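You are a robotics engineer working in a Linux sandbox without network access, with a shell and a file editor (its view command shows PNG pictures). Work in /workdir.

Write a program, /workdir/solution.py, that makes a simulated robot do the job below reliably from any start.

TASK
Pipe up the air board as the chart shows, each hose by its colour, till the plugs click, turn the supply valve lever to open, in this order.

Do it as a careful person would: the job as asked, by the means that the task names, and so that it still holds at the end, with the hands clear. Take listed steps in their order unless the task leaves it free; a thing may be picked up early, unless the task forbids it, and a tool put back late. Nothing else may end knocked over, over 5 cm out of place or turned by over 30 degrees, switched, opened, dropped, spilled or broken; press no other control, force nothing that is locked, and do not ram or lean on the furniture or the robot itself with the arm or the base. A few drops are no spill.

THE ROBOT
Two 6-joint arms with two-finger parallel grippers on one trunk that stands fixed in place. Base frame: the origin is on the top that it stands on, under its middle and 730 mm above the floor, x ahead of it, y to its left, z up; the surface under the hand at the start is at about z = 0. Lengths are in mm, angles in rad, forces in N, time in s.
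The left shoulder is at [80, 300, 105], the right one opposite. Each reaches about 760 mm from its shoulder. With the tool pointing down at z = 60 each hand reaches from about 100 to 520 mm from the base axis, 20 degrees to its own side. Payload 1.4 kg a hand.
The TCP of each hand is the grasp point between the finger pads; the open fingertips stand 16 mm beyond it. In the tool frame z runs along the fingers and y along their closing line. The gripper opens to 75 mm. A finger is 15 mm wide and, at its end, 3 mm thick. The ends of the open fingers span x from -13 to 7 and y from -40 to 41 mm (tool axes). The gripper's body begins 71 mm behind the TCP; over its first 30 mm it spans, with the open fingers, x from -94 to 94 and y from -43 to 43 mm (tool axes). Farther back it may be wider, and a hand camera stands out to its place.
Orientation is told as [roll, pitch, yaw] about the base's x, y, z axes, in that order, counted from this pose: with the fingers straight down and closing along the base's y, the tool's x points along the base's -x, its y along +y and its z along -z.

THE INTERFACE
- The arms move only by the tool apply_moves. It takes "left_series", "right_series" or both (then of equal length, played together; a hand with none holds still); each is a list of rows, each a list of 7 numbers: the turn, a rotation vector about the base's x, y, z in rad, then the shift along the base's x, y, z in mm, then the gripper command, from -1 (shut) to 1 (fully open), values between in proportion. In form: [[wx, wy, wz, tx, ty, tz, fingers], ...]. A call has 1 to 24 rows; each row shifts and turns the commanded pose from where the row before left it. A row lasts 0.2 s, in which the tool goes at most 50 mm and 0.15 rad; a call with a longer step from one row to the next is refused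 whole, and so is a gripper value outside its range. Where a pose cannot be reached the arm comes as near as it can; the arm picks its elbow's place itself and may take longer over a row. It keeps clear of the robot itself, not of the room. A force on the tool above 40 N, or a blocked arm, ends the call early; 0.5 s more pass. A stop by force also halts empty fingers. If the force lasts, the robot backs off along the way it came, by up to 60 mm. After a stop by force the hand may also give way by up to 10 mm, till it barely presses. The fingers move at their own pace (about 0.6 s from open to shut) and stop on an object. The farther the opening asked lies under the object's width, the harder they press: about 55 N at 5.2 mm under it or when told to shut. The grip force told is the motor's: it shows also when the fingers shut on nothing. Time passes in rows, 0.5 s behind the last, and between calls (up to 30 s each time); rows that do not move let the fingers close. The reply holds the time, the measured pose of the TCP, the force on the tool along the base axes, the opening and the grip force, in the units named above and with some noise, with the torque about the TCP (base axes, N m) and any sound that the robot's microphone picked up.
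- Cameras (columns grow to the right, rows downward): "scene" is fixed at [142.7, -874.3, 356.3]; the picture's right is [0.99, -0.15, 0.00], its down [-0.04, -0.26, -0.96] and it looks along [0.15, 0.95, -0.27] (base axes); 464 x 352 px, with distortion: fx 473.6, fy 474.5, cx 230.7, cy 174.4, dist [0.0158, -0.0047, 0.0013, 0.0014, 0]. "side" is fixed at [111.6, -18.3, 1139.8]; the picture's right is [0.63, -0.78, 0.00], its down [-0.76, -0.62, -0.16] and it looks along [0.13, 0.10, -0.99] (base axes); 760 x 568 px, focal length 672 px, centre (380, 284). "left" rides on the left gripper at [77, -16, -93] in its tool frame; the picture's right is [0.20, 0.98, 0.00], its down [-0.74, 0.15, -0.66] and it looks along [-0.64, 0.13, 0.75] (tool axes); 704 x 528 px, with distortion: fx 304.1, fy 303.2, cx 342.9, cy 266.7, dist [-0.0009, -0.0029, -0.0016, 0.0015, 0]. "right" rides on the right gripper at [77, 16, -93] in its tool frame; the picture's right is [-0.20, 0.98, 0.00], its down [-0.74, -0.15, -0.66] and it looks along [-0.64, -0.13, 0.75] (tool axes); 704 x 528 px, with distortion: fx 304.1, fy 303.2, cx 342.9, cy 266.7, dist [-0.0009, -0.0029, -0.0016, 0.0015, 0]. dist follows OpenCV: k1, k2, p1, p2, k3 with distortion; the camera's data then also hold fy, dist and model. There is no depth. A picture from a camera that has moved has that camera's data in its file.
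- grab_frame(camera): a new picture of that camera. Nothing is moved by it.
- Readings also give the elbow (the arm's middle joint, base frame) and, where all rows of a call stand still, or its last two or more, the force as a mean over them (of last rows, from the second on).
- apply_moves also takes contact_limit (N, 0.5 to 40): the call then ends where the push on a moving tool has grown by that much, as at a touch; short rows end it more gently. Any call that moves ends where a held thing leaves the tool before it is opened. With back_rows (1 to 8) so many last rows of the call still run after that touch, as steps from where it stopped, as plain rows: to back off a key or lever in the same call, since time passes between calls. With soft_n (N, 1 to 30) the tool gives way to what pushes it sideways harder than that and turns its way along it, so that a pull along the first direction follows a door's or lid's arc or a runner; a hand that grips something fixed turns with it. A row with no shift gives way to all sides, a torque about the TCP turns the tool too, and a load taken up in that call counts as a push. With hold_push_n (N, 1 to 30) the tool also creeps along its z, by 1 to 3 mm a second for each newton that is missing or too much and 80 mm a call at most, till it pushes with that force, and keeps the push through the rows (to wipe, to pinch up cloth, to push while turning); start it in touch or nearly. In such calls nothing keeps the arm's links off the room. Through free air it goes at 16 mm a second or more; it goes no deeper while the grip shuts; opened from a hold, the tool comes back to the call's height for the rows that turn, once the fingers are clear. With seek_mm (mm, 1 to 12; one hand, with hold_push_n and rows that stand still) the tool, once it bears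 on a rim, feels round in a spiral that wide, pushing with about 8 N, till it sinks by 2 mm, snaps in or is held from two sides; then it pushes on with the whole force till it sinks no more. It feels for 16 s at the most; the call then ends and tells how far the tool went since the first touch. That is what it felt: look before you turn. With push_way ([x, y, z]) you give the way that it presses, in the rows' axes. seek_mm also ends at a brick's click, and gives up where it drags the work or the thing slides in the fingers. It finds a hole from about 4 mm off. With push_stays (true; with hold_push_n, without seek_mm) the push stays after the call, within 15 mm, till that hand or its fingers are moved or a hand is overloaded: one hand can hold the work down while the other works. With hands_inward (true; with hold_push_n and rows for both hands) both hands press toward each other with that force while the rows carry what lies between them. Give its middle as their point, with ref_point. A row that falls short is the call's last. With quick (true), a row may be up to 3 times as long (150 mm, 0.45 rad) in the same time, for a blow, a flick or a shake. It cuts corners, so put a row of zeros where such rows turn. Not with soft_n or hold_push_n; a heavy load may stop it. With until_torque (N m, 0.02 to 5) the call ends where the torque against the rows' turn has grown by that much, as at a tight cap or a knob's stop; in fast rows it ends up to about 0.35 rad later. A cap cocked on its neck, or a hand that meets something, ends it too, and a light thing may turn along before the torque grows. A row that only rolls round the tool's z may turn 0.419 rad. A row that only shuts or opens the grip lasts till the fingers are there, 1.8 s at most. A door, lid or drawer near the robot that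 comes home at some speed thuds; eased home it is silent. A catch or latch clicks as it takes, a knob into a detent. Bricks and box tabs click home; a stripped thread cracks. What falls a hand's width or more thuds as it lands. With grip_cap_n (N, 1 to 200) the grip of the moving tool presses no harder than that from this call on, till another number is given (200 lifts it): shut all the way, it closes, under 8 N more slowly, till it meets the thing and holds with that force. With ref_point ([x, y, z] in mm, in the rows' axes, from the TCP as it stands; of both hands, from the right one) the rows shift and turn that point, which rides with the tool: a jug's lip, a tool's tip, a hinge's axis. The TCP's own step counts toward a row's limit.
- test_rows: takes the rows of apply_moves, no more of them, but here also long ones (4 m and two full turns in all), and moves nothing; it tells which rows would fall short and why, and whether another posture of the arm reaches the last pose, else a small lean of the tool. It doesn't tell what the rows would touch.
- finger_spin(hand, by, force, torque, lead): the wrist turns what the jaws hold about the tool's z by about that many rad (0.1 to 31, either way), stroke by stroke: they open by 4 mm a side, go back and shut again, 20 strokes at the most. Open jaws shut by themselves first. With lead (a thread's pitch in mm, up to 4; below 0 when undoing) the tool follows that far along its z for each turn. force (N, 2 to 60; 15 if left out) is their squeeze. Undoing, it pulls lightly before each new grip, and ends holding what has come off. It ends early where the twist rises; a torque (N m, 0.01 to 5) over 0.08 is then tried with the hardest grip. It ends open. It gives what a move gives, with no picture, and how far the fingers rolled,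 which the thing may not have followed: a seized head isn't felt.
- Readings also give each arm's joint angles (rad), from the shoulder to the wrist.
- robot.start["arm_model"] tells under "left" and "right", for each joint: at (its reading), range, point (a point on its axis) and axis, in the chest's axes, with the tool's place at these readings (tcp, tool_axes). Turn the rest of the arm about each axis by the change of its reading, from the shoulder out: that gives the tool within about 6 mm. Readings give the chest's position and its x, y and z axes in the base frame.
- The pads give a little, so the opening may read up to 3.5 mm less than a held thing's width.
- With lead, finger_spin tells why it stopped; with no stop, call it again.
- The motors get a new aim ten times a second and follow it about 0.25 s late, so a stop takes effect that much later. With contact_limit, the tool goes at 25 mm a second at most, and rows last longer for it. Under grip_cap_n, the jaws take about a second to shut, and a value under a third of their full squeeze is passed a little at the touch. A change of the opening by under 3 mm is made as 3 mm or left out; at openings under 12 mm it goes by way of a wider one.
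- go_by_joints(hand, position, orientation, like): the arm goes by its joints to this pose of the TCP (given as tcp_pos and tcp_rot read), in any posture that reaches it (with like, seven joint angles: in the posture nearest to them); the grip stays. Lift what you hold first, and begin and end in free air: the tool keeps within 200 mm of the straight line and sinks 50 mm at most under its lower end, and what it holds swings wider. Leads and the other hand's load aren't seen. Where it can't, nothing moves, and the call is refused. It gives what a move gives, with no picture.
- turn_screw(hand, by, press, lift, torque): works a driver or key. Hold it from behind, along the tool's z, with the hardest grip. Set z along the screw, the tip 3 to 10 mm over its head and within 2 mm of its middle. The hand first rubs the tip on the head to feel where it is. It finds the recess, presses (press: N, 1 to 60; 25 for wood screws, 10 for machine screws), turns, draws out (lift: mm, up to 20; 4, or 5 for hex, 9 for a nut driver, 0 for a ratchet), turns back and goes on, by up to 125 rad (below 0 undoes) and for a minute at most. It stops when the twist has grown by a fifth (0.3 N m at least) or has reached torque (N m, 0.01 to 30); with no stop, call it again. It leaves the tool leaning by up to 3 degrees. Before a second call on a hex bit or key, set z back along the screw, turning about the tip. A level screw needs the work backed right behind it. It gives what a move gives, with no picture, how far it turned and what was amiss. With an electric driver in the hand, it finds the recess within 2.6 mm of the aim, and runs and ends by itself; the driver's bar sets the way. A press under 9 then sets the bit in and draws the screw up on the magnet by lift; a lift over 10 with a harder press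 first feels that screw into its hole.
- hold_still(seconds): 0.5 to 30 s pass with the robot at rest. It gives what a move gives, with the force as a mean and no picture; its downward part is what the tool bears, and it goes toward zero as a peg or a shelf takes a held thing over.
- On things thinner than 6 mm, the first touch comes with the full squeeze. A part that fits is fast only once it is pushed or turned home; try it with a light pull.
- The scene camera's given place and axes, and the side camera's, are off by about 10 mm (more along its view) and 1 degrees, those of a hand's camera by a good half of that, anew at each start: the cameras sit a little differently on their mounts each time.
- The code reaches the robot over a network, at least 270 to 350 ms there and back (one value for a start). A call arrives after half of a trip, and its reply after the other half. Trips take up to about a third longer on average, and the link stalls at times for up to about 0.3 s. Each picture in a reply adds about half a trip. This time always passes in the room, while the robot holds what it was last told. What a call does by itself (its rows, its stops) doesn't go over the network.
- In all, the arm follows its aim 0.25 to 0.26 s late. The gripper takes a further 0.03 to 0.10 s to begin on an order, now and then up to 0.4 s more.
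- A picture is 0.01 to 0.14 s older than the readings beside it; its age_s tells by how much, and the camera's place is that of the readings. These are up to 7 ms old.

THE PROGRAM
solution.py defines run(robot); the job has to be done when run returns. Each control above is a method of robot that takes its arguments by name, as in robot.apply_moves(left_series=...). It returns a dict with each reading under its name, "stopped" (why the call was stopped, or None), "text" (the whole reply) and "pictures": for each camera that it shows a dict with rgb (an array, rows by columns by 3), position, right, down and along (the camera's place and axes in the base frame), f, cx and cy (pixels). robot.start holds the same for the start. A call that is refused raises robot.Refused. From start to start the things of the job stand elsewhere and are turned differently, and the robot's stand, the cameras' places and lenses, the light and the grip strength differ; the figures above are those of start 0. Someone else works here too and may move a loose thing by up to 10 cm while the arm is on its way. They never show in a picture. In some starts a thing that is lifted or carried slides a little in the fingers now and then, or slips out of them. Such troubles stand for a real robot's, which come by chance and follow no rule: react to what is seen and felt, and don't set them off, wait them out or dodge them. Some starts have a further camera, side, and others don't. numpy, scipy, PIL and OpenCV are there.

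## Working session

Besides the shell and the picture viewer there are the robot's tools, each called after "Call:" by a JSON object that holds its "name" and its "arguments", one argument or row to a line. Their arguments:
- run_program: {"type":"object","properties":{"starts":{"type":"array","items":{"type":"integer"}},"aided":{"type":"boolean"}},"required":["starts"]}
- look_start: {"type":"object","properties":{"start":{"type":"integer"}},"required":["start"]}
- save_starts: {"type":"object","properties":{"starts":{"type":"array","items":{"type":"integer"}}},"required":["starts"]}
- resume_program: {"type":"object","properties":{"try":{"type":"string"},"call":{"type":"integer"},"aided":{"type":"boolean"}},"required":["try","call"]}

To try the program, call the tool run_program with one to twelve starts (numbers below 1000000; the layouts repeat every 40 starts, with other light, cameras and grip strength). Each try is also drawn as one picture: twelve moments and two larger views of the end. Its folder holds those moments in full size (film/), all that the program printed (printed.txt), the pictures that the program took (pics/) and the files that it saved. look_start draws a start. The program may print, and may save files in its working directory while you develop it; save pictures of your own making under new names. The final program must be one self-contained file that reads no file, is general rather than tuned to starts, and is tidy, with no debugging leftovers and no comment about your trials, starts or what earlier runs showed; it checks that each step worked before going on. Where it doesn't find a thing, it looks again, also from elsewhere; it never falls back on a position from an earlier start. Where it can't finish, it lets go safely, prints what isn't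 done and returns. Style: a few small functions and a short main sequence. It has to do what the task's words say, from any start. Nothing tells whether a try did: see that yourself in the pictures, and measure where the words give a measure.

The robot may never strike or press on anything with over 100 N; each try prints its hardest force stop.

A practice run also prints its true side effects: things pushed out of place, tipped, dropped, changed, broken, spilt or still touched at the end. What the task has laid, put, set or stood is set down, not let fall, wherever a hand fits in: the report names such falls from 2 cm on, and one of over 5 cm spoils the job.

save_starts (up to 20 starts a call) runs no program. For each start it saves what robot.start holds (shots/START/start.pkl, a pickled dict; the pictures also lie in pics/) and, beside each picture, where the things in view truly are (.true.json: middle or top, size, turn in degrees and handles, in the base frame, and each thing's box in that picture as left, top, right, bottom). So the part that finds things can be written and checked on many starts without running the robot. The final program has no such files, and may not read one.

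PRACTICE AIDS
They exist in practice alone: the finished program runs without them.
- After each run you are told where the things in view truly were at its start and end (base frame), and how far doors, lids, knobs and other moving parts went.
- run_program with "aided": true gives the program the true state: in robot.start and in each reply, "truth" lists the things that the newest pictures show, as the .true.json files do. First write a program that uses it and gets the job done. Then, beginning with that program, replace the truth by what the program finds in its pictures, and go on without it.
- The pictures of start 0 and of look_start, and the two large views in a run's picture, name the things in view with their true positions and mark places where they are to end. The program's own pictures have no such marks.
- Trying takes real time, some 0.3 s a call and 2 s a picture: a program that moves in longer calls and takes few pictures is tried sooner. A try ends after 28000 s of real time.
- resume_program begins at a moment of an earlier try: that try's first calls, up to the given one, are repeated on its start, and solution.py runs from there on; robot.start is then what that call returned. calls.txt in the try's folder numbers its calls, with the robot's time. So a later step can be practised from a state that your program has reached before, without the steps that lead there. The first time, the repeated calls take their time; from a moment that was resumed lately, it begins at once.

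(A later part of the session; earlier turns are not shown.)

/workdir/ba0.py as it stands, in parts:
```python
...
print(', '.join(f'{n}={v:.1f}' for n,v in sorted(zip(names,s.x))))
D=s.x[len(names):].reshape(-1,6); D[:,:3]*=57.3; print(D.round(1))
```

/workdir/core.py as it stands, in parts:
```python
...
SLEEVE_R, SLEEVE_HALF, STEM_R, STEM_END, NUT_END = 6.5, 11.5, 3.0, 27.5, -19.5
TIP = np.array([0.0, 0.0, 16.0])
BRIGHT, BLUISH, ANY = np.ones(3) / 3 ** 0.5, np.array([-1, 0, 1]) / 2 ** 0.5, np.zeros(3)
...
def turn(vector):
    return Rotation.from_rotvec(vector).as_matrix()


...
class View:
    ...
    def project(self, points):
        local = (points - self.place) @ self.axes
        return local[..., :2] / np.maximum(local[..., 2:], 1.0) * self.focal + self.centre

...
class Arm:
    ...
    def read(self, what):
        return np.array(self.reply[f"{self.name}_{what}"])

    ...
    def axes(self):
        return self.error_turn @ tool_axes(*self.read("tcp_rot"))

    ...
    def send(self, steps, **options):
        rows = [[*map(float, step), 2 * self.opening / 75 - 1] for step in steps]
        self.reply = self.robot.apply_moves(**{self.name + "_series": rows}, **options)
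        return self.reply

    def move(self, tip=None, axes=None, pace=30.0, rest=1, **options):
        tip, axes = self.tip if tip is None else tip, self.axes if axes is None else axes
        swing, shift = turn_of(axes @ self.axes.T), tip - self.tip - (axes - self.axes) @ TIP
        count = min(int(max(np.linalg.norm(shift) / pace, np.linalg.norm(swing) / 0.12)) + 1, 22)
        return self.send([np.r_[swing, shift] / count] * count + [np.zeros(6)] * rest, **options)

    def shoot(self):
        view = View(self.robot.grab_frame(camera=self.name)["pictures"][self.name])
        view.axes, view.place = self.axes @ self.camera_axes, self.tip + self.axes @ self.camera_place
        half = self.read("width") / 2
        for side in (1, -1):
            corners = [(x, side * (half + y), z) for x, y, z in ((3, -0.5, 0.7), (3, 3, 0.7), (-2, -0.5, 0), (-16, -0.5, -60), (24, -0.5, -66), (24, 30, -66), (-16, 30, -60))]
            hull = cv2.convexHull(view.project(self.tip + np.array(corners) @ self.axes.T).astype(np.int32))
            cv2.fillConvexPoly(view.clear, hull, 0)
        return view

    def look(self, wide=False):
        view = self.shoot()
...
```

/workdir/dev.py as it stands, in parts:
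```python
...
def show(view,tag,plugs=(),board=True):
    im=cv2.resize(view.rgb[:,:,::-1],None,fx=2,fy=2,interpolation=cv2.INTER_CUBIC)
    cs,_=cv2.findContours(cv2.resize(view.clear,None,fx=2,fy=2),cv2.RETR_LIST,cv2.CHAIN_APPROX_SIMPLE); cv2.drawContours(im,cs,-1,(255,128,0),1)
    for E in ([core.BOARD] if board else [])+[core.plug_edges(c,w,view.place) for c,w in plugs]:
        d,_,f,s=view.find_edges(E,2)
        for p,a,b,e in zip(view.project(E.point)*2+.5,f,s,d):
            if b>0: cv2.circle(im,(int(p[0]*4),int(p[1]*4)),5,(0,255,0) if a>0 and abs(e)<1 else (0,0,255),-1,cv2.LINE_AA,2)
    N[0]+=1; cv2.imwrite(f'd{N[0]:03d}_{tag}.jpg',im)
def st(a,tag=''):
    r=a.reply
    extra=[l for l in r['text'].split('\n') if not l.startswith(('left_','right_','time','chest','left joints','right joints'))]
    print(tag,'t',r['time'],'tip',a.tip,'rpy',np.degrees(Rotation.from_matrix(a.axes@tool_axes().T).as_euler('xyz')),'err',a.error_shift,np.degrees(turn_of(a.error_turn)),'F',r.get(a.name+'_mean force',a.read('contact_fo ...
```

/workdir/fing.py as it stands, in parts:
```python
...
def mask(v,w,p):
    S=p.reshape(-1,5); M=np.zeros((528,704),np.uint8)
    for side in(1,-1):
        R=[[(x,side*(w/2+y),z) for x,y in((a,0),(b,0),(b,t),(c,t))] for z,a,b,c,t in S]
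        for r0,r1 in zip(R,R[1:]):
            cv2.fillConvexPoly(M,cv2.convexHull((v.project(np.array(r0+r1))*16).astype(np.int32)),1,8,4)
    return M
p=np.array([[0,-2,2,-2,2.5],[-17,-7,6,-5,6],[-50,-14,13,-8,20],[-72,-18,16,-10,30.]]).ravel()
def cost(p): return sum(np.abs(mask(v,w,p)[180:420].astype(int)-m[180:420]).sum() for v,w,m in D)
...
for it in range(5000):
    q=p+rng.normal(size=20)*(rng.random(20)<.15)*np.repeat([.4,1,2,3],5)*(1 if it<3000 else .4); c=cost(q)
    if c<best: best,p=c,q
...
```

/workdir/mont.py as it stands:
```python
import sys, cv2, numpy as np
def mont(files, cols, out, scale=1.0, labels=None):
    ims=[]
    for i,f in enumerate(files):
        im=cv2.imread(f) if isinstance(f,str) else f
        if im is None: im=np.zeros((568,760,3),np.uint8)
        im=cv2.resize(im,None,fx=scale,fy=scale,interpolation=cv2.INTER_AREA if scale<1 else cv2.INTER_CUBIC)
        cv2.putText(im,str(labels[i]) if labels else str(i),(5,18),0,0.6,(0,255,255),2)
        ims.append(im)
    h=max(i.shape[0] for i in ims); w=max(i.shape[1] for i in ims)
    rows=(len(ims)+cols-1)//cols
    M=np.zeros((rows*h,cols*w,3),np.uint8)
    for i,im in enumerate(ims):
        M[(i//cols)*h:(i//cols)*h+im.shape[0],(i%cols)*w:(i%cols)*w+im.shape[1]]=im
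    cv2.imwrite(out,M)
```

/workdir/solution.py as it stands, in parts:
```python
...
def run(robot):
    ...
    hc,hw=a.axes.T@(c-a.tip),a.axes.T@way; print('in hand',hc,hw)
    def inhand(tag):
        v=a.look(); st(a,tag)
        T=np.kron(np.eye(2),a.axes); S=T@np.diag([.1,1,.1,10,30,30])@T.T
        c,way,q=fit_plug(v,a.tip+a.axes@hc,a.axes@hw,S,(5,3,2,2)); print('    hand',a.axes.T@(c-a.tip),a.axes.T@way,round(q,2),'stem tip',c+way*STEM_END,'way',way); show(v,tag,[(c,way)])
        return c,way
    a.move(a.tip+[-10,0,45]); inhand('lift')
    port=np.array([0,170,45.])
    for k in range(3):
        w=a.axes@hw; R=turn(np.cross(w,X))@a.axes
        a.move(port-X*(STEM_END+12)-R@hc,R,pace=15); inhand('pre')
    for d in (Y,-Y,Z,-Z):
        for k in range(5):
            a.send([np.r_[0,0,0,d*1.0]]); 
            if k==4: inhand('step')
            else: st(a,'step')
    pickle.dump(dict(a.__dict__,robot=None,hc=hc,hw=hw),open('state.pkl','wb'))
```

View /workdir/v/a.png

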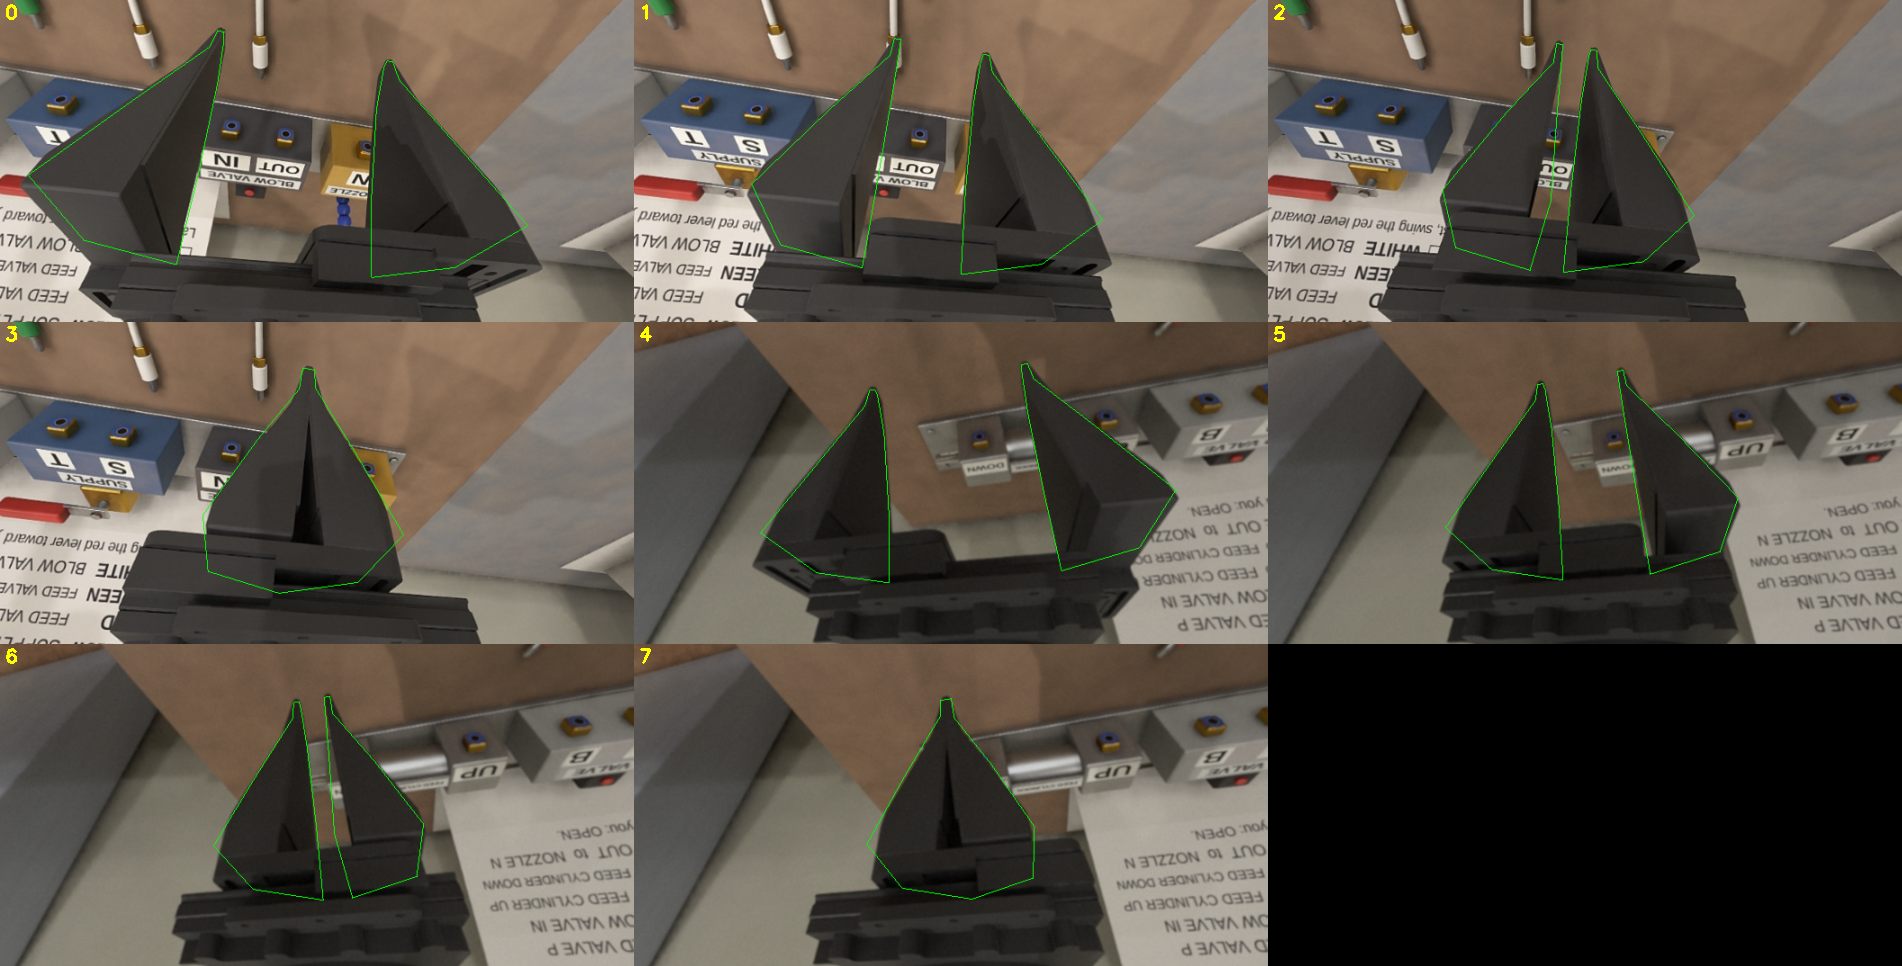

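```bash
cd /workdir; python3 - <<'E'
s=open('fing.py').read()
s=s.replace("S=p.reshape(-1,5)","S=p.reshape(-1,6)").replace("((a,0),(b,0),(b,t),(c,t))] for z,a,b,c,t in S]","((a,i),(b,i),(b,t),(c,t))] for z,a,b,c,t,i in S]")
s=s.replace("p=np.array([[0,-2,2,-2,2.5],[-17,-7,6,-5,6],[-50,-14,13,-8,20],[-72,-18,16,-10,30.]]).ravel()","p=np.array([[0,-2,2,-2,2.5,0],[-14,-12,3,-8,4,0],[-48,-30,3,-17,16.5,2],[-75,-40,3,-34,26.,4]]).ravel()")
s=s.replace("size=20","size=24").replace("random(20)","random(24)").replace("np.repeat([.4,1,2,3],5)","np.repeat([0,1,2,3],6)").replace("reshape(-1,5)","reshape(-1,6)")
open('fing.py','w').write(s)
E
python3 fing.py
```

```text
117977 [[  0.   -2.    2.   -2.    2.5   0. ]
 [-20.1 -22.9   2.1 -12.6   5.3   0.6]
 [-44.1 -47.7   3.3  -9.4  13.9   2.9]
 [-74.6 -81.1   2.4 -29.7  26.5   3.5]]
```

```bash
cd /workdir; python3 - <<'E'
s=open('core.py').read()
i=s.index("        half = self.read(\"width\") / 2"); j=s.index("        return view\n\n    def look")
s=s[:i]+'''        half = self.read("width") / 2 + (0.8 if self.read("finger_force") > 10 else 0)
        parts = [[(x, y, -72) for x in (-48, 45) for y in (-58, 58)]]
        for side in (1, -1):
            rings = [[(x, side * (half + y), z) for x, y in ((back, inner), (front, inner), (front, outer), (back / 2, outer))]
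                     for z, back, front, inner, outer in FINGER]
            parts += [a + b for a, b in zip(rings, rings[1:])]
        for part in parts:
            cv2.fillConvexPoly(view.clear, cv2.convexHull(view.project(self.tip + np.array(part) @ self.axes.T).round().astype(np.int32)), 0)
'''+s[j:]
s=s.replace("TIP = np","FINGER = ((0, -2, 2, 0, 2.8), (-20, -23, 2.2, 0.6, 6), (-44, -45, 3.3, 2.6, 15), (-75, -70, 2.5, 3.5, 28))\nTIP = np")
open('core.py','w').write(s)
s=open('solution.py').read()
i=s.index("    for k in range(3):\n        w=a.axes@hw")
s=s[:i]+'''    def servo(goal,tol=0.5):
        for k in range(8):
            c,way=inhand('pre'); e=goal-(c+way*STEM_END)
            if np.abs(e[1:]).max()<tol and abs(e[0])<2 and k: break
            sw=np.cross(way,X) if k<2 else np.zeros(3); R=turn(sw)@a.axes
            a.move(goal-R@(hc+hw*STEM_END),R,pace=15)
    servo(port-5*X)
    for k in range(16):
        a.send([[0,0,0,2,0,0]]); inhand('push')
        if a.read('contact_force')[0]<-30 or a.reply['stopped']: break
    a.opening=25; a.send([np.zeros(6)]*3); inhand('open')
    a.move(a.tip+[-20,0,40]); v=a.look(); show(v,'after')
'''
open('solution.py','w').write(s)
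s=open('dev.py').read()
s=s.replace("r['stopped'] or '',extra or '')","[e[:150] for e in extra] or '')")
open('dev.py','w').write(s)
E
```

```text
(no output)
```

Call:
{"name": "run_program", "arguments": {
  "starts": [0],
  "aided": true
}}

```text
start 0: the program ran to its end; ended at 72 s after 71 calls; force stops 0; side effects: none; picture: runs/006_start0/film.png
truly, at the start (base frame, mm): yellow air hose middle [176.0, 254.0, 5.0]; yellow hose plug middle [288.0, 287.0, 7.0], turned -98.0 degrees; yellow hose plug middle [263.0, 182.0, 7.0], turned -103.0 degrees; white air hose middle [279.0, 204.0, 4.0]; white hose plug middle [374.0, 265.0, 7.0], turned -84.0 degrees; white hose plug middle [385.0, 166.0, 7.0], turned -83.0 degrees; green air hose middle [267.0, 16.0, 4.0]; green hose plug middle [361.0, 76.0, 7.0], turned -85.0 degrees; green hose plug middle [373.0, -24.0, 7.0], turned -84.0 degrees; blue air hose middle [186.0, 4.0, 8.0]; blue hose plug middle [294.0, -2.0, 7.0], turned -120.0 degrees; blue hose plug middle [258.0, -82.0, 7.0], turned -115.0 degrees; red air hose middle [244.0, -99.0, 4.0]; red hose plug middle [356.0, -116.0, 7.0], turned -125.0 degrees; red hose plug middle [299.0, -198.0, 7.0], turned -125.0 degrees; supply valve lever middle [516.0, 83.0, 81.0], turned to 0.0 degrees (shut 0.0, open 90.0)
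truly, at the end (base frame, mm): yellow air hose middle [189.0, 264.0, 6.0]; yellow hose plug middle [287.0, 287.0, 7.0], turned -101.0 degrees; yellow hose plug middle [290.0, 252.0, 7.0], turned -73.0 degrees; white air hose middle [306.0, 242.0, 14.0]; white hose plug middle [408.0, 300.0, 43.0], turned -90.0 degrees; white hose plug middle [400.0, 165.0, 7.0], turned -102.0 degrees; green air hose middle [267.0, 16.0, 4.0]; green hose plug middle [361.0, 76.0, 7.0], turned -85.0 degrees; green hose plug middle [373.0, -24.0, 7.0], turned -84.0 degrees; blue air hose middle [186.0, 4.0, 8.0]; blue hose plug middle [294.0, -2.0, 7.0], turned -120.0 degrees; blue hose plug middle [258.0, -82.0, 7.0], turned -115.0 degrees; red air hose middle [244.0, -99.0, 4.0]; red hose plug middle [356.0, -116.0, 7.0], turned -125.0 degrees; red hose plug middle [299.0, -198.0, 7.0], turned -125.0 degrees; supply valve lever middle [516.0, 83.0, 81.0], turned to 0.0 degrees (shut 0.0, open 90.0)
truly, parts that move: supply valve lever turns from 0 (shut) to 90 (open) degrees: 0 at the start, 0 to 0 on the way, 0 at the end
169.29  39.24] rpy [ -0.29 -18.15  -1.21] err [-1.76 -2.14 -1.06] [-0.66  0.08 -0.46] F [-3.7 -0.4 -1.6] w 11.9 54.6 
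    hand [-1.29  0.23 -5.67] [-0.95  0.01  0.3 ] 0.85 stem tip [  6.4  169.24  45.26] way [ 1.   -0.01  0.01]
push t 54.2 tip [-20.46 169.09  39.31] rpy [ -0.29 -17.75  -1.22] err [-1.76 -2.14 -1.06] [-0.66  0.08 -0.46] F [-4.2 -0.8 -1.4] w 11.9 54.8 
    hand [-1.21  0.39 -5.74] [-0.95  0.01  0.31] 0.85 stem tip [  6.45 169.24  45.  ] way [ 1.   -0.01 -0.01]
push t 55.9 tip [-20.27 169.49  39.37] rpy [ -0.29 -17.35  -1.28] err [-1.76 -2.14 -1.06] [-0.66  0.08 -0.46] F [-5.8 -0.1 -0.6] w 11.9 55.0 
    hand [-1.39  0.14 -5.38] [-0.95  0.    0.3 ] 0.77 stem tip [  6.95 169.13  44.74] way [ 1.   -0.02 -0.01]
push t 57.6 tip [-19.83 169.49  39.45] rpy [ -0.29 -17.12  -1.23] err [-1.76 -2.14 -1.06] [-0.66  0.08 -0.46] F [-5.   0.9 -0.2] w 11.9 55.5 
    hand [-1.74  0.2  -5.71] [-0.96  0.    0.28] 0.77 stem tip [  7.65 169.23  45.87] way [ 1.   -0.02  0.02]
push t 59.5 tip [-19.84 169.6   39.32] rpy [ -0.29 -16.72  -1.23] err [-1.76 -2.14 -1.06] [-0.66  0.08 -0.46] F [-4.8 -0.2 -0.7] w 11.9 55.2 
    hand [-1.07  0.38 -5.83] [-0.95  0.02  0.31] 0.85 stem tip [  7.01 169.81  44.44] way [ 1.   -0.01 -0.03]
push t 61.2 tip [-19.62 169.79  39.4 ] rpy [ -0.29 -16.43  -1.29] err [-1.76 -2.14 -1.06] [-0.66  0.08 -0.46] F [-5.9 -0.1 -0.1] w 11.9 55.2 
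    hand [-1.11  0.38 -5.84] [-0.95  0.02  0.31] 0.85 stem tip [  7.29 170.01  44.51] way [ 1.   -0.01 -0.03]
push t 62.9 tip [-19.65 169.8   39.46] rpy [ -0.29 -15.92  -1.24] err [-1.76 -2.14 -1.06] [-0.66  0.08 -0.46] F [-6.  -0.4  0.7] w 11.9 55.3 
    hand [-1.02  0.46 -5.88] [-0.95  0.02  0.31] 0.92 stem tip [  7.2  170.19  44.23] way [ 1.   -0.   -0.04]
push t 64.8 tip [-19.46 169.57  39.93] rpy [ -0.4  -15.51  -1.25] err [-1.76 -2.14 -1.06] [-0.66  0.08 -0.46] F [-7.   0.   0.3] w 11.9 54.7 
    hand [-0.96  0.46 -5.78] [-0.95  0.02  0.32] 0.85 stem tip [  7.39 169.92  44.3 ] way [ 1.   -0.01 -0.05]
push t 66.5 tip [-19.37 169.67  40.  ] rpy [ -0.4  -15.11  -1.25] err [-1.76 -2.14 -1.06] [-0.66  0.08 -0.46] F [-7.4  0.6  1.1] w 11.9 55.0 
    hand [-1.44  0.29 -5.71] [-0.96  0.01  0.29] 0.85 stem tip [  8.02 169.62  44.93] way [ 1.   -0.01 -0.03]
open t 68.9 tip [ -5.49 168.98  40.8 ] rpy [ -0.29 -17.64  -1.34] err [-1.76 -2.14 -1.06] [-0.66  0.08 -0.46] F [-4.07, -0.02, -0.51] w 25.2 0.0 
    hand [-1.3   0.48 -6.09] [-0.94  0.07  0.33] 0.33 stem tip [ 21.37 170.78  46.25] way [ 1.    0.05 -0.03]
```

```bash
cd /workdir && ls && cat core.py
```

```text
V.pkl
V2.pkl
__pycache__
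ba0.py
ba1.py
ba2.py
ba3.py
ba4.py
chart.py
core.py
dev.py
fing.py
m.py
mont.py
pics
runs
shots
solution.py
start0
stats.py
t_tip.py
v
zoom.py
import cv2
import numpy as np
from scipy.spatial.transform import Rotation

X, Y, Z = np.eye(3)
PORT_Y = dict(N=250, OUT=170, IN=120, S=25, T=-25, P=-120, A=-170, B=-220, UP=-305, DOWN=-425)
PORT_Z = 45.0
LABELS = ([(y, 22.05 if name in ("IN", "OUT") else 12.05, 15.35, 39.45, 64.3) for name, y in list(PORT_Y.items())[:8]]
          + [(y, half, 45.75, 61.1, 64.3) for y, half in ((250, 28.1), (145, 49.1), (0, 31.6), (-170, 52.5))]
          + [(y, 22.5, 13.3, 40.9, 61.5) for y in (-305, -425)])
BLOCKS = ((250, 31.8), (145, 52.7), (0, 59.6), (-170, 77.9), (-305, 24.3), (-425, 24.3))
SLEEVE_R, SLEEVE_HALF, STEM_R, STEM_END, NUT_END = 6.5, 11.5, 3.0, 27.5, -19.5
FINGER = ((0, -2, 2, 0, 2.8), (-20, -23, 2.2, 0.6, 6), (-44, -45, 3.3, 2.6, 15), (-75, -70, 2.5, 3.5, 28))
TIP = np.array([0.0, 0.0, 16.0])
BRIGHT, BLUISH, ANY = np.ones(3) / 3 ** 0.5, np.array([-1, 0, 1]) / 2 ** 0.5, np.zeros(3)


def unit(v):
    return v / (np.linalg.norm(v, axis=-1, keepdims=True) + 1e-9)


def turn(vector):
    return Rotation.from_rotvec(vector).as_matrix()


def turn_of(matrix):
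    return Rotation.from_matrix(matrix).as_rotvec()


def tool_axes(roll=0.0, pitch=0.0, yaw=0.0):
    return Rotation.from_euler("xyz", [roll, pitch, yaw]).as_matrix() @ np.diag([-1.0, 1.0, -1.0])


def sample(image, uv):
    uv = np.clip(uv, -50, 5000).astype(np.float32)
    return cv2.remap(image, uv[..., 0], uv[..., 1], cv2.INTER_LINEAR)


class Edges:
    def __init__(self, items):
        self.point, self.along, self.inward, self.signal, self.weight, self.ridge = (np.array(c, float) for c in zip(*items))


def board_edges():
    items = []

    def line(a, b, inward, signal, count, weight=1.0, ridge=False):
        a, b = np.array(a, float), np.array(b, float)
        items.extend((a + (b - a) * (i + 1) / (count + 1), unit(b - a), inward, signal, weight, ridge) for i in range(count))

    for y in PORT_Y.values():
        for radius, signal in ((7.05, BLUISH), (3.13, -BRIGHT)):
            for angle in np.arange(12) * np.pi / 6:
                out = np.cos(angle) * Y + np.sin(angle) * Z
                items.append((np.array([0, y, PORT_Z]) + radius * out, np.cross(X, out), -out, signal, 0.7, False))
    for y, half, front, back, z in LABELS:
        for x, side in ((front, 1), (back, -1)):
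            line((x, y - half, z), (x, y + half, z), side * X, BRIGHT, int(half / 2.5))
            line((front, y - side * half, z), (back, y - side * half, z), side * Y, BRIGHT, 4)
    for y, half in BLOCKS:
        for side in (1, -1):
            line((13.2, y - side * half, 8), (13.2, y - side * half, 60), side * Y, ANY, 6, 0.3)
    line((11.5, -480, 6.9), (11.5, 295, 6.9), X, BRIGHT, 80, 0.3, True)
    return Edges(items)


BOARD = board_edges()


class View:
    def __init__(self, picture):
        self.focal = np.array([picture["f"], picture.get("fy", picture["f"])])
        self.centre = np.array([picture["cx"], picture["cy"]])
        lens = np.array([[self.focal[0], 0, self.centre[0]], [0, self.focal[1], self.centre[1]], [0, 0, 1]])
        self.rgb = cv2.undistort(picture["rgb"], lens, np.array(picture.get("dist", np.zeros(5)), float))
        self.image = cv2.GaussianBlur(self.rgb.astype(np.float32), (0, 0), 0.7)
        self.clear = np.zeros(self.rgb.shape[:2], np.uint8)
        self.clear[6:-6, 6:-6] = 1
        self.axes = Rotation.from_matrix(np.array([picture[k] for k in ("right", "down", "along")]).T).as_matrix()
        self.place = np.array(picture["position"], float)

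    def project(self, points):
        local = (points - self.place) @ self.axes
        return local[..., :2] / np.maximum(local[..., 2:], 1.0) * self.focal + self.centre

    def ray(self, uv):
        flat = (np.asarray(uv) - self.centre) / self.focal
        return unit(np.concatenate([flat, np.ones_like(flat[..., :1])], -1) @ self.axes.T)

    def sees(self, points):
        ahead = (points - self.place) @ self.axes[:, 2] > 25
        uv = self.project(points)
        return ahead & (sample(self.clear, uv.reshape(-1, uv.shape[-2], 2)).reshape(ahead.shape) > 0)

    def normals(self, edges):
        local = (edges.point - self.place) @ self.axes
        depth = np.maximum(local[:, 2], 1.0)[:, None, None]
        slope = np.concatenate([np.tile(np.eye(2), (len(local), 1, 1)), -local[:, :2, None] / depth], 2)
        slope = (slope / depth * self.focal[:, None]) @ self.axes.T
        normal = unit(np.einsum("nij,nj->ni", slope, edges.along)[:, ::-1] * [-1, 1])
        pull = np.einsum("ni,nij->nj", normal, slope)
        sign = np.sign((pull * edges.inward).sum(1))[:, None]
        return normal * sign, pull * sign

    def find_edges(self, edges, reach):
        normal, pull = self.normals(edges)
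        steps = np.arange(-reach - 2, reach + 2.1, 0.5)
        profile = sample(self.image, self.project(edges.point)[:, None] + steps[None, :, None] * normal[:, None])
        rise = profile[:, 4:-2] - profile[:, 2:-4]
        strength = np.where(edges.signal.any(1)[:, None], np.einsum("nkc,nc->nk", rise, edges.signal), np.linalg.norm(rise, axis=2))
        bump = (2 * profile[:, 3:-3] - profile[:, :-6] - profile[:, 6:]).mean(2)
        strength = np.where(edges.ridge[:, None] > 0, bump, strength)
        before, at, after = strength[:, :-2], strength[:, 1:-1], strength[:, 2:]
        steps = steps[4:-4]
        score = np.where((at >= before) & (at > after) & (at > 2.0), np.minimum(at, 25) * np.exp(-(steps / reach) ** 2), 0)
        pick = np.arange(len(score)), score.argmax(1)
        shift = steps[pick[1]] + 0.25 * (before[pick] - after[pick]) / np.minimum(before[pick] - 2 * at[pick] + after[pick], -1e-6)
        seen = self.sees(edges.point)
        return shift, pull, edges.weight * (seen & (score.max(1) > 0)), edges.weight * seen


def robust_step(slope, shift, weight, reach, stiffness, offset):
    step = np.zeros(slope.shape[1])
    for _ in range(6):
        w = weight / (1 + ((shift - slope @ step) / (reach / 4)) ** 2) ** 2 / (reach / 2) ** 2
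        step = np.linalg.solve(slope.T @ (slope * w[:, None]) + stiffness, slope.T @ (w * shift) - stiffness @ offset)
    return step


def rough_align(view, reach, rolls, dollies):
    image = cv2.GaussianBlur(view.image, (0, 0), 1.5)
    rise_u, rise_v = cv2.Sobel(image, -1, 1, 0) / 8, cv2.Sobel(image, -1, 0, 1) / 8
    rise_u, rise_v = rise_u * view.clear[..., None], rise_v * view.clear[..., None]
    shifts = np.mgrid[-reach:reach + 1:2, -reach:reach + 1:2].reshape(2, -1).T
    axes, place, best = view.axes, view.place, (0.0, view.axes, view.place)
    for roll in rolls:
        for dolly in dollies:
            view.axes, view.place = axes @ turn(roll * Z), place + dolly * axes[:, 2]
            use = view.sees(BOARD.point) & (BOARD.weight > 0.5)
            if use.sum() < 10:
                continue
            uv, normal = view.project(BOARD.point[use]), view.normals(BOARD)[0][use]
            spots = uv[:, None] + shifts[None]
            rise = sample(rise_u, spots) * normal[:, 0, None, None] + sample(rise_v, spots) * normal[:, 1, None, None]
            score = np.clip(np.einsum("nkc,nc->nk", rise, BOARD.signal[use]), -6, 6).sum(0)
            if score.max() > best[0]:
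                middle = uv.mean(0)
                swing = np.cross(view.ray(middle + shifts[score.argmax()]), view.ray(middle))
                best = score.max(), turn(swing) @ view.axes, view.place
    _, view.axes, view.place = best


def fit_camera(view, axes, place, spread, reaches):
    stiffness = np.diag(np.repeat(spread, 3) ** -2.0)
    for reach in reaches:
        shift, pull, found, seen = view.find_edges(BOARD, reach)
        slope = np.c_[np.cross(pull, BOARD.point - view.place), -pull]
        step = robust_step(slope, shift, found, reach, stiffness, np.r_[turn_of(view.axes @ axes.T), view.place - place])
        view.axes, view.place = turn(step[:3]) @ view.axes, view.place + step[3:]
    return found[np.abs(shift - slope @ step) < 0.8].sum(), seen.sum()


def find_fingertips(views, axes, place):
    """views: fingers open; axes, place: the camera in the tool frame."""
    view = views[0]
    image = np.max([v.image.max(2) / np.median(v.image.max(2)) for v in views], axis=0)
    rays = []
    for side in (1, -1):
        ends = np.array([[2, side * 39, 16], [2, side * 43, -10]])
        local = (ends - place) @ axes
        tip, root = local[:, :2] / local[:, 2:] * view.focal + view.centre
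        out = unit(tip - root)
        across = out[::-1] * [-1, 1]
        a, b = np.mgrid[-45:40:0.25, -45:45:0.25]
        patch = sample(image, tip + a[..., None] * out + b[..., None] * across)
        dark = np.percentile(patch[:20], 8)
        level = (dark + np.median(patch[-60:])) / 2
        _, label = cv2.connectedComponents(cv2.morphologyEx((patch < level).astype(np.uint8), cv2.MORPH_OPEN, np.ones((9, 9))))
        finger = label == np.bincount(label[0], label[0] > 0).argmax()
        end = a[finger].max()
        cap = finger & (a > end - 4)
        uv = tip + a[cap].mean() * out + b[cap].mean() * across
        rays.append(unit(axes @ np.r_[(uv - view.centre) / view.focal, 1]))
    return rays


def plug_edges(centre, way, eye):
    items = []
    up = eye - centre - way * ((eye - centre) @ way)
    distance, up = np.linalg.norm(up), unit(up)
    side = np.cross(way, up)
    slant = lambda s: ((centre + s * way - eye) @ way) / distance
    hidden = (SLEEVE_R - STEM_R) * max(slant(SLEEVE_HALF), 0)

    def flank(radius, places, weight):
        for sign in (1, -1):
            out = sign * side * np.sqrt(1 - (radius / distance) ** 2) + up * radius / distance
            items.extend((centre + s * way + radius * out, way, -out, ANY, weight, False) for s in places)

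    def rim(radius, s, angles, inward, weight):
        for angle in angles:
            out = np.cos(angle) * up + np.sin(angle) * side
            items.append((centre + s * way + radius * out, np.cross(way, out), inward, ANY, weight, False))

    flank(SLEEVE_R, np.linspace(-9.5, 9.5, 8), 1.0)
    flank(STEM_R, np.linspace(min(SLEEVE_HALF + hidden + 1.5, 23), 25, 4), 0.5)
    flank(3.0, np.linspace(-30, -24, 3), 0.3)
    for sign in (1, -1):
        away = sign * slant(sign * SLEEVE_HALF) > -0.1
        angles = np.linspace(-1.1, 1.1, 9) if away else (1.7, 1.9, -1.7, -1.9)
        rim(SLEEVE_R - 0.2, sign * SLEEVE_HALF, angles, -sign * way, 1.0)
    if slant(-SLEEVE_HALF) > 0.1:
        rim(5.0, -SLEEVE_HALF, np.linspace(-0.7, 0.7, 5), way, 0.6)
        rim(3.0, NUT_END, np.linspace(-0.7, 0.7, 3), way, 0.5)
    rim(2.2, STEM_END, (-0.5, 0, 0.5), -way, 0.5)
    return Edges(items)


def fit_plug(view, centre, way, stiffness, reaches):
    offset = np.zeros(6)
    for reach in reaches:
        edges = plug_edges(centre, way, view.place)
        shift, pull, found, seen = view.find_edges(edges, reach)
        slope = np.c_[pull, np.cross(edges.point - centre, pull)]
        step = robust_step(slope, shift, found, reach, stiffness, offset)
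        centre, way, offset = centre + step[:3], turn(step[3:]) @ way, offset + step
    return centre, way, found[np.abs(shift - slope @ step) < 1.0].sum() / max(seen.sum(), 1)


class Arm:
    def __init__(self, robot, name, origin):
        self.robot, self.name, self.origin = robot, name, origin
        self.reply = robot.start
        self.opening = 75.0
        self.error_turn, self.error_shift = np.eye(3), np.zeros(3)
        view = View(robot.start["pictures"][name])
        axes = tool_axes(*self.read("tcp_rot"))
        self.camera_axes, self.camera_place = axes.T @ view.axes, axes.T @ (view.place - self.read("tcp_pos")) - TIP

    def read(self, what):
        return np.array(self.reply[f"{self.name}_{what}"])

    @property
    def axes(self):
        return self.error_turn @ tool_axes(*self.read("tcp_rot"))

    @property
    def tip(self):
        return self.read("tcp_pos") + tool_axes(*self.read("tcp_rot")) @ TIP - self.origin + self.error_shift

    def send(self, steps, **options):
        rows = [[*map(float, step), 2 * self.opening / 75 - 1] for step in steps]
        self.reply = self.robot.apply_moves(**{self.name + "_series": rows}, **options)
        return self.reply

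    def move(self, tip=None, axes=None, pace=30.0, rest=1, **options):
        tip, axes = self.tip if tip is None else tip, self.axes if axes is None else axes
        swing, shift = turn_of(axes @ self.axes.T), tip - self.tip - (axes - self.axes) @ TIP
        count = min(int(max(np.linalg.norm(shift) / pace, np.linalg.norm(swing) / 0.12)) + 1, 22)
        return self.send([np.r_[swing, shift] / count] * count + [np.zeros(6)] * rest, **options)

    def shoot(self):
        view = View(self.robot.grab_frame(camera=self.name)["pictures"][self.name])
        view.axes, view.place = self.axes @ self.camera_axes, self.tip + self.axes @ self.camera_place
        half = self.read("width") / 2 + (0.8 if self.read("finger_force") > 10 else 0)
        parts = [[(x, y, -72) for x in (-48, 45) for y in (-58, 58)]]
        for side in (1, -1):
            rings = [[(x, side * (half + y), z) for x, y in ((back, inner), (front, inner), (front, outer), (back / 2, outer))]
                     for z, back, front, inner, outer in FINGER]
            parts += [a + b for a, b in zip(rings, rings[1:])]
        for part in parts:
            cv2.fillConvexPoly(view.clear, cv2.convexHull(view.project(self.tip + np.array(part) @ self.axes.T).round().astype(np.int32)), 0)
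        return view

    def look(self, wide=False):
        view = self.shoot()
        axes, place = view.axes, view.place
        if wide:
            rough_align(view, 46, np.radians(np.arange(-4.5, 5, 1.5)), (-10, 0, 10))
        else:
            rough_align(view, 16, np.radians((-1.5, 0, 1.5)), (0,))
        view.score = fit_camera(view, axes, place, (0.06, 10) if wide else (0.025, 4), (8, 6, 4, 3, 2, 2) if wide else (6, 4, 3, 2, 2))
        if view.score[0] > 25 and view.score[0] > 0.45 * view.score[1]:
            true_axes = view.axes @ self.camera_axes.T
            self.error_shift = self.error_shift + view.place - true_axes @ self.camera_place - self.tip
            self.error_turn = true_axes @ self.axes.T @ self.error_turn
        else:
            view.axes, view.place = axes, place
        return view

    def calibrate(self, views):
        a, b = find_fingertips(views, self.camera_axes, self.camera_place + TIP)
        far = np.linalg.lstsq(np.c_[a, -b], 78.0 * Y, rcond=None)[0]
        self.camera_place = np.array([2.0, 0, -0.5]) - (a * far[0] + b * far[1]) / 2
```

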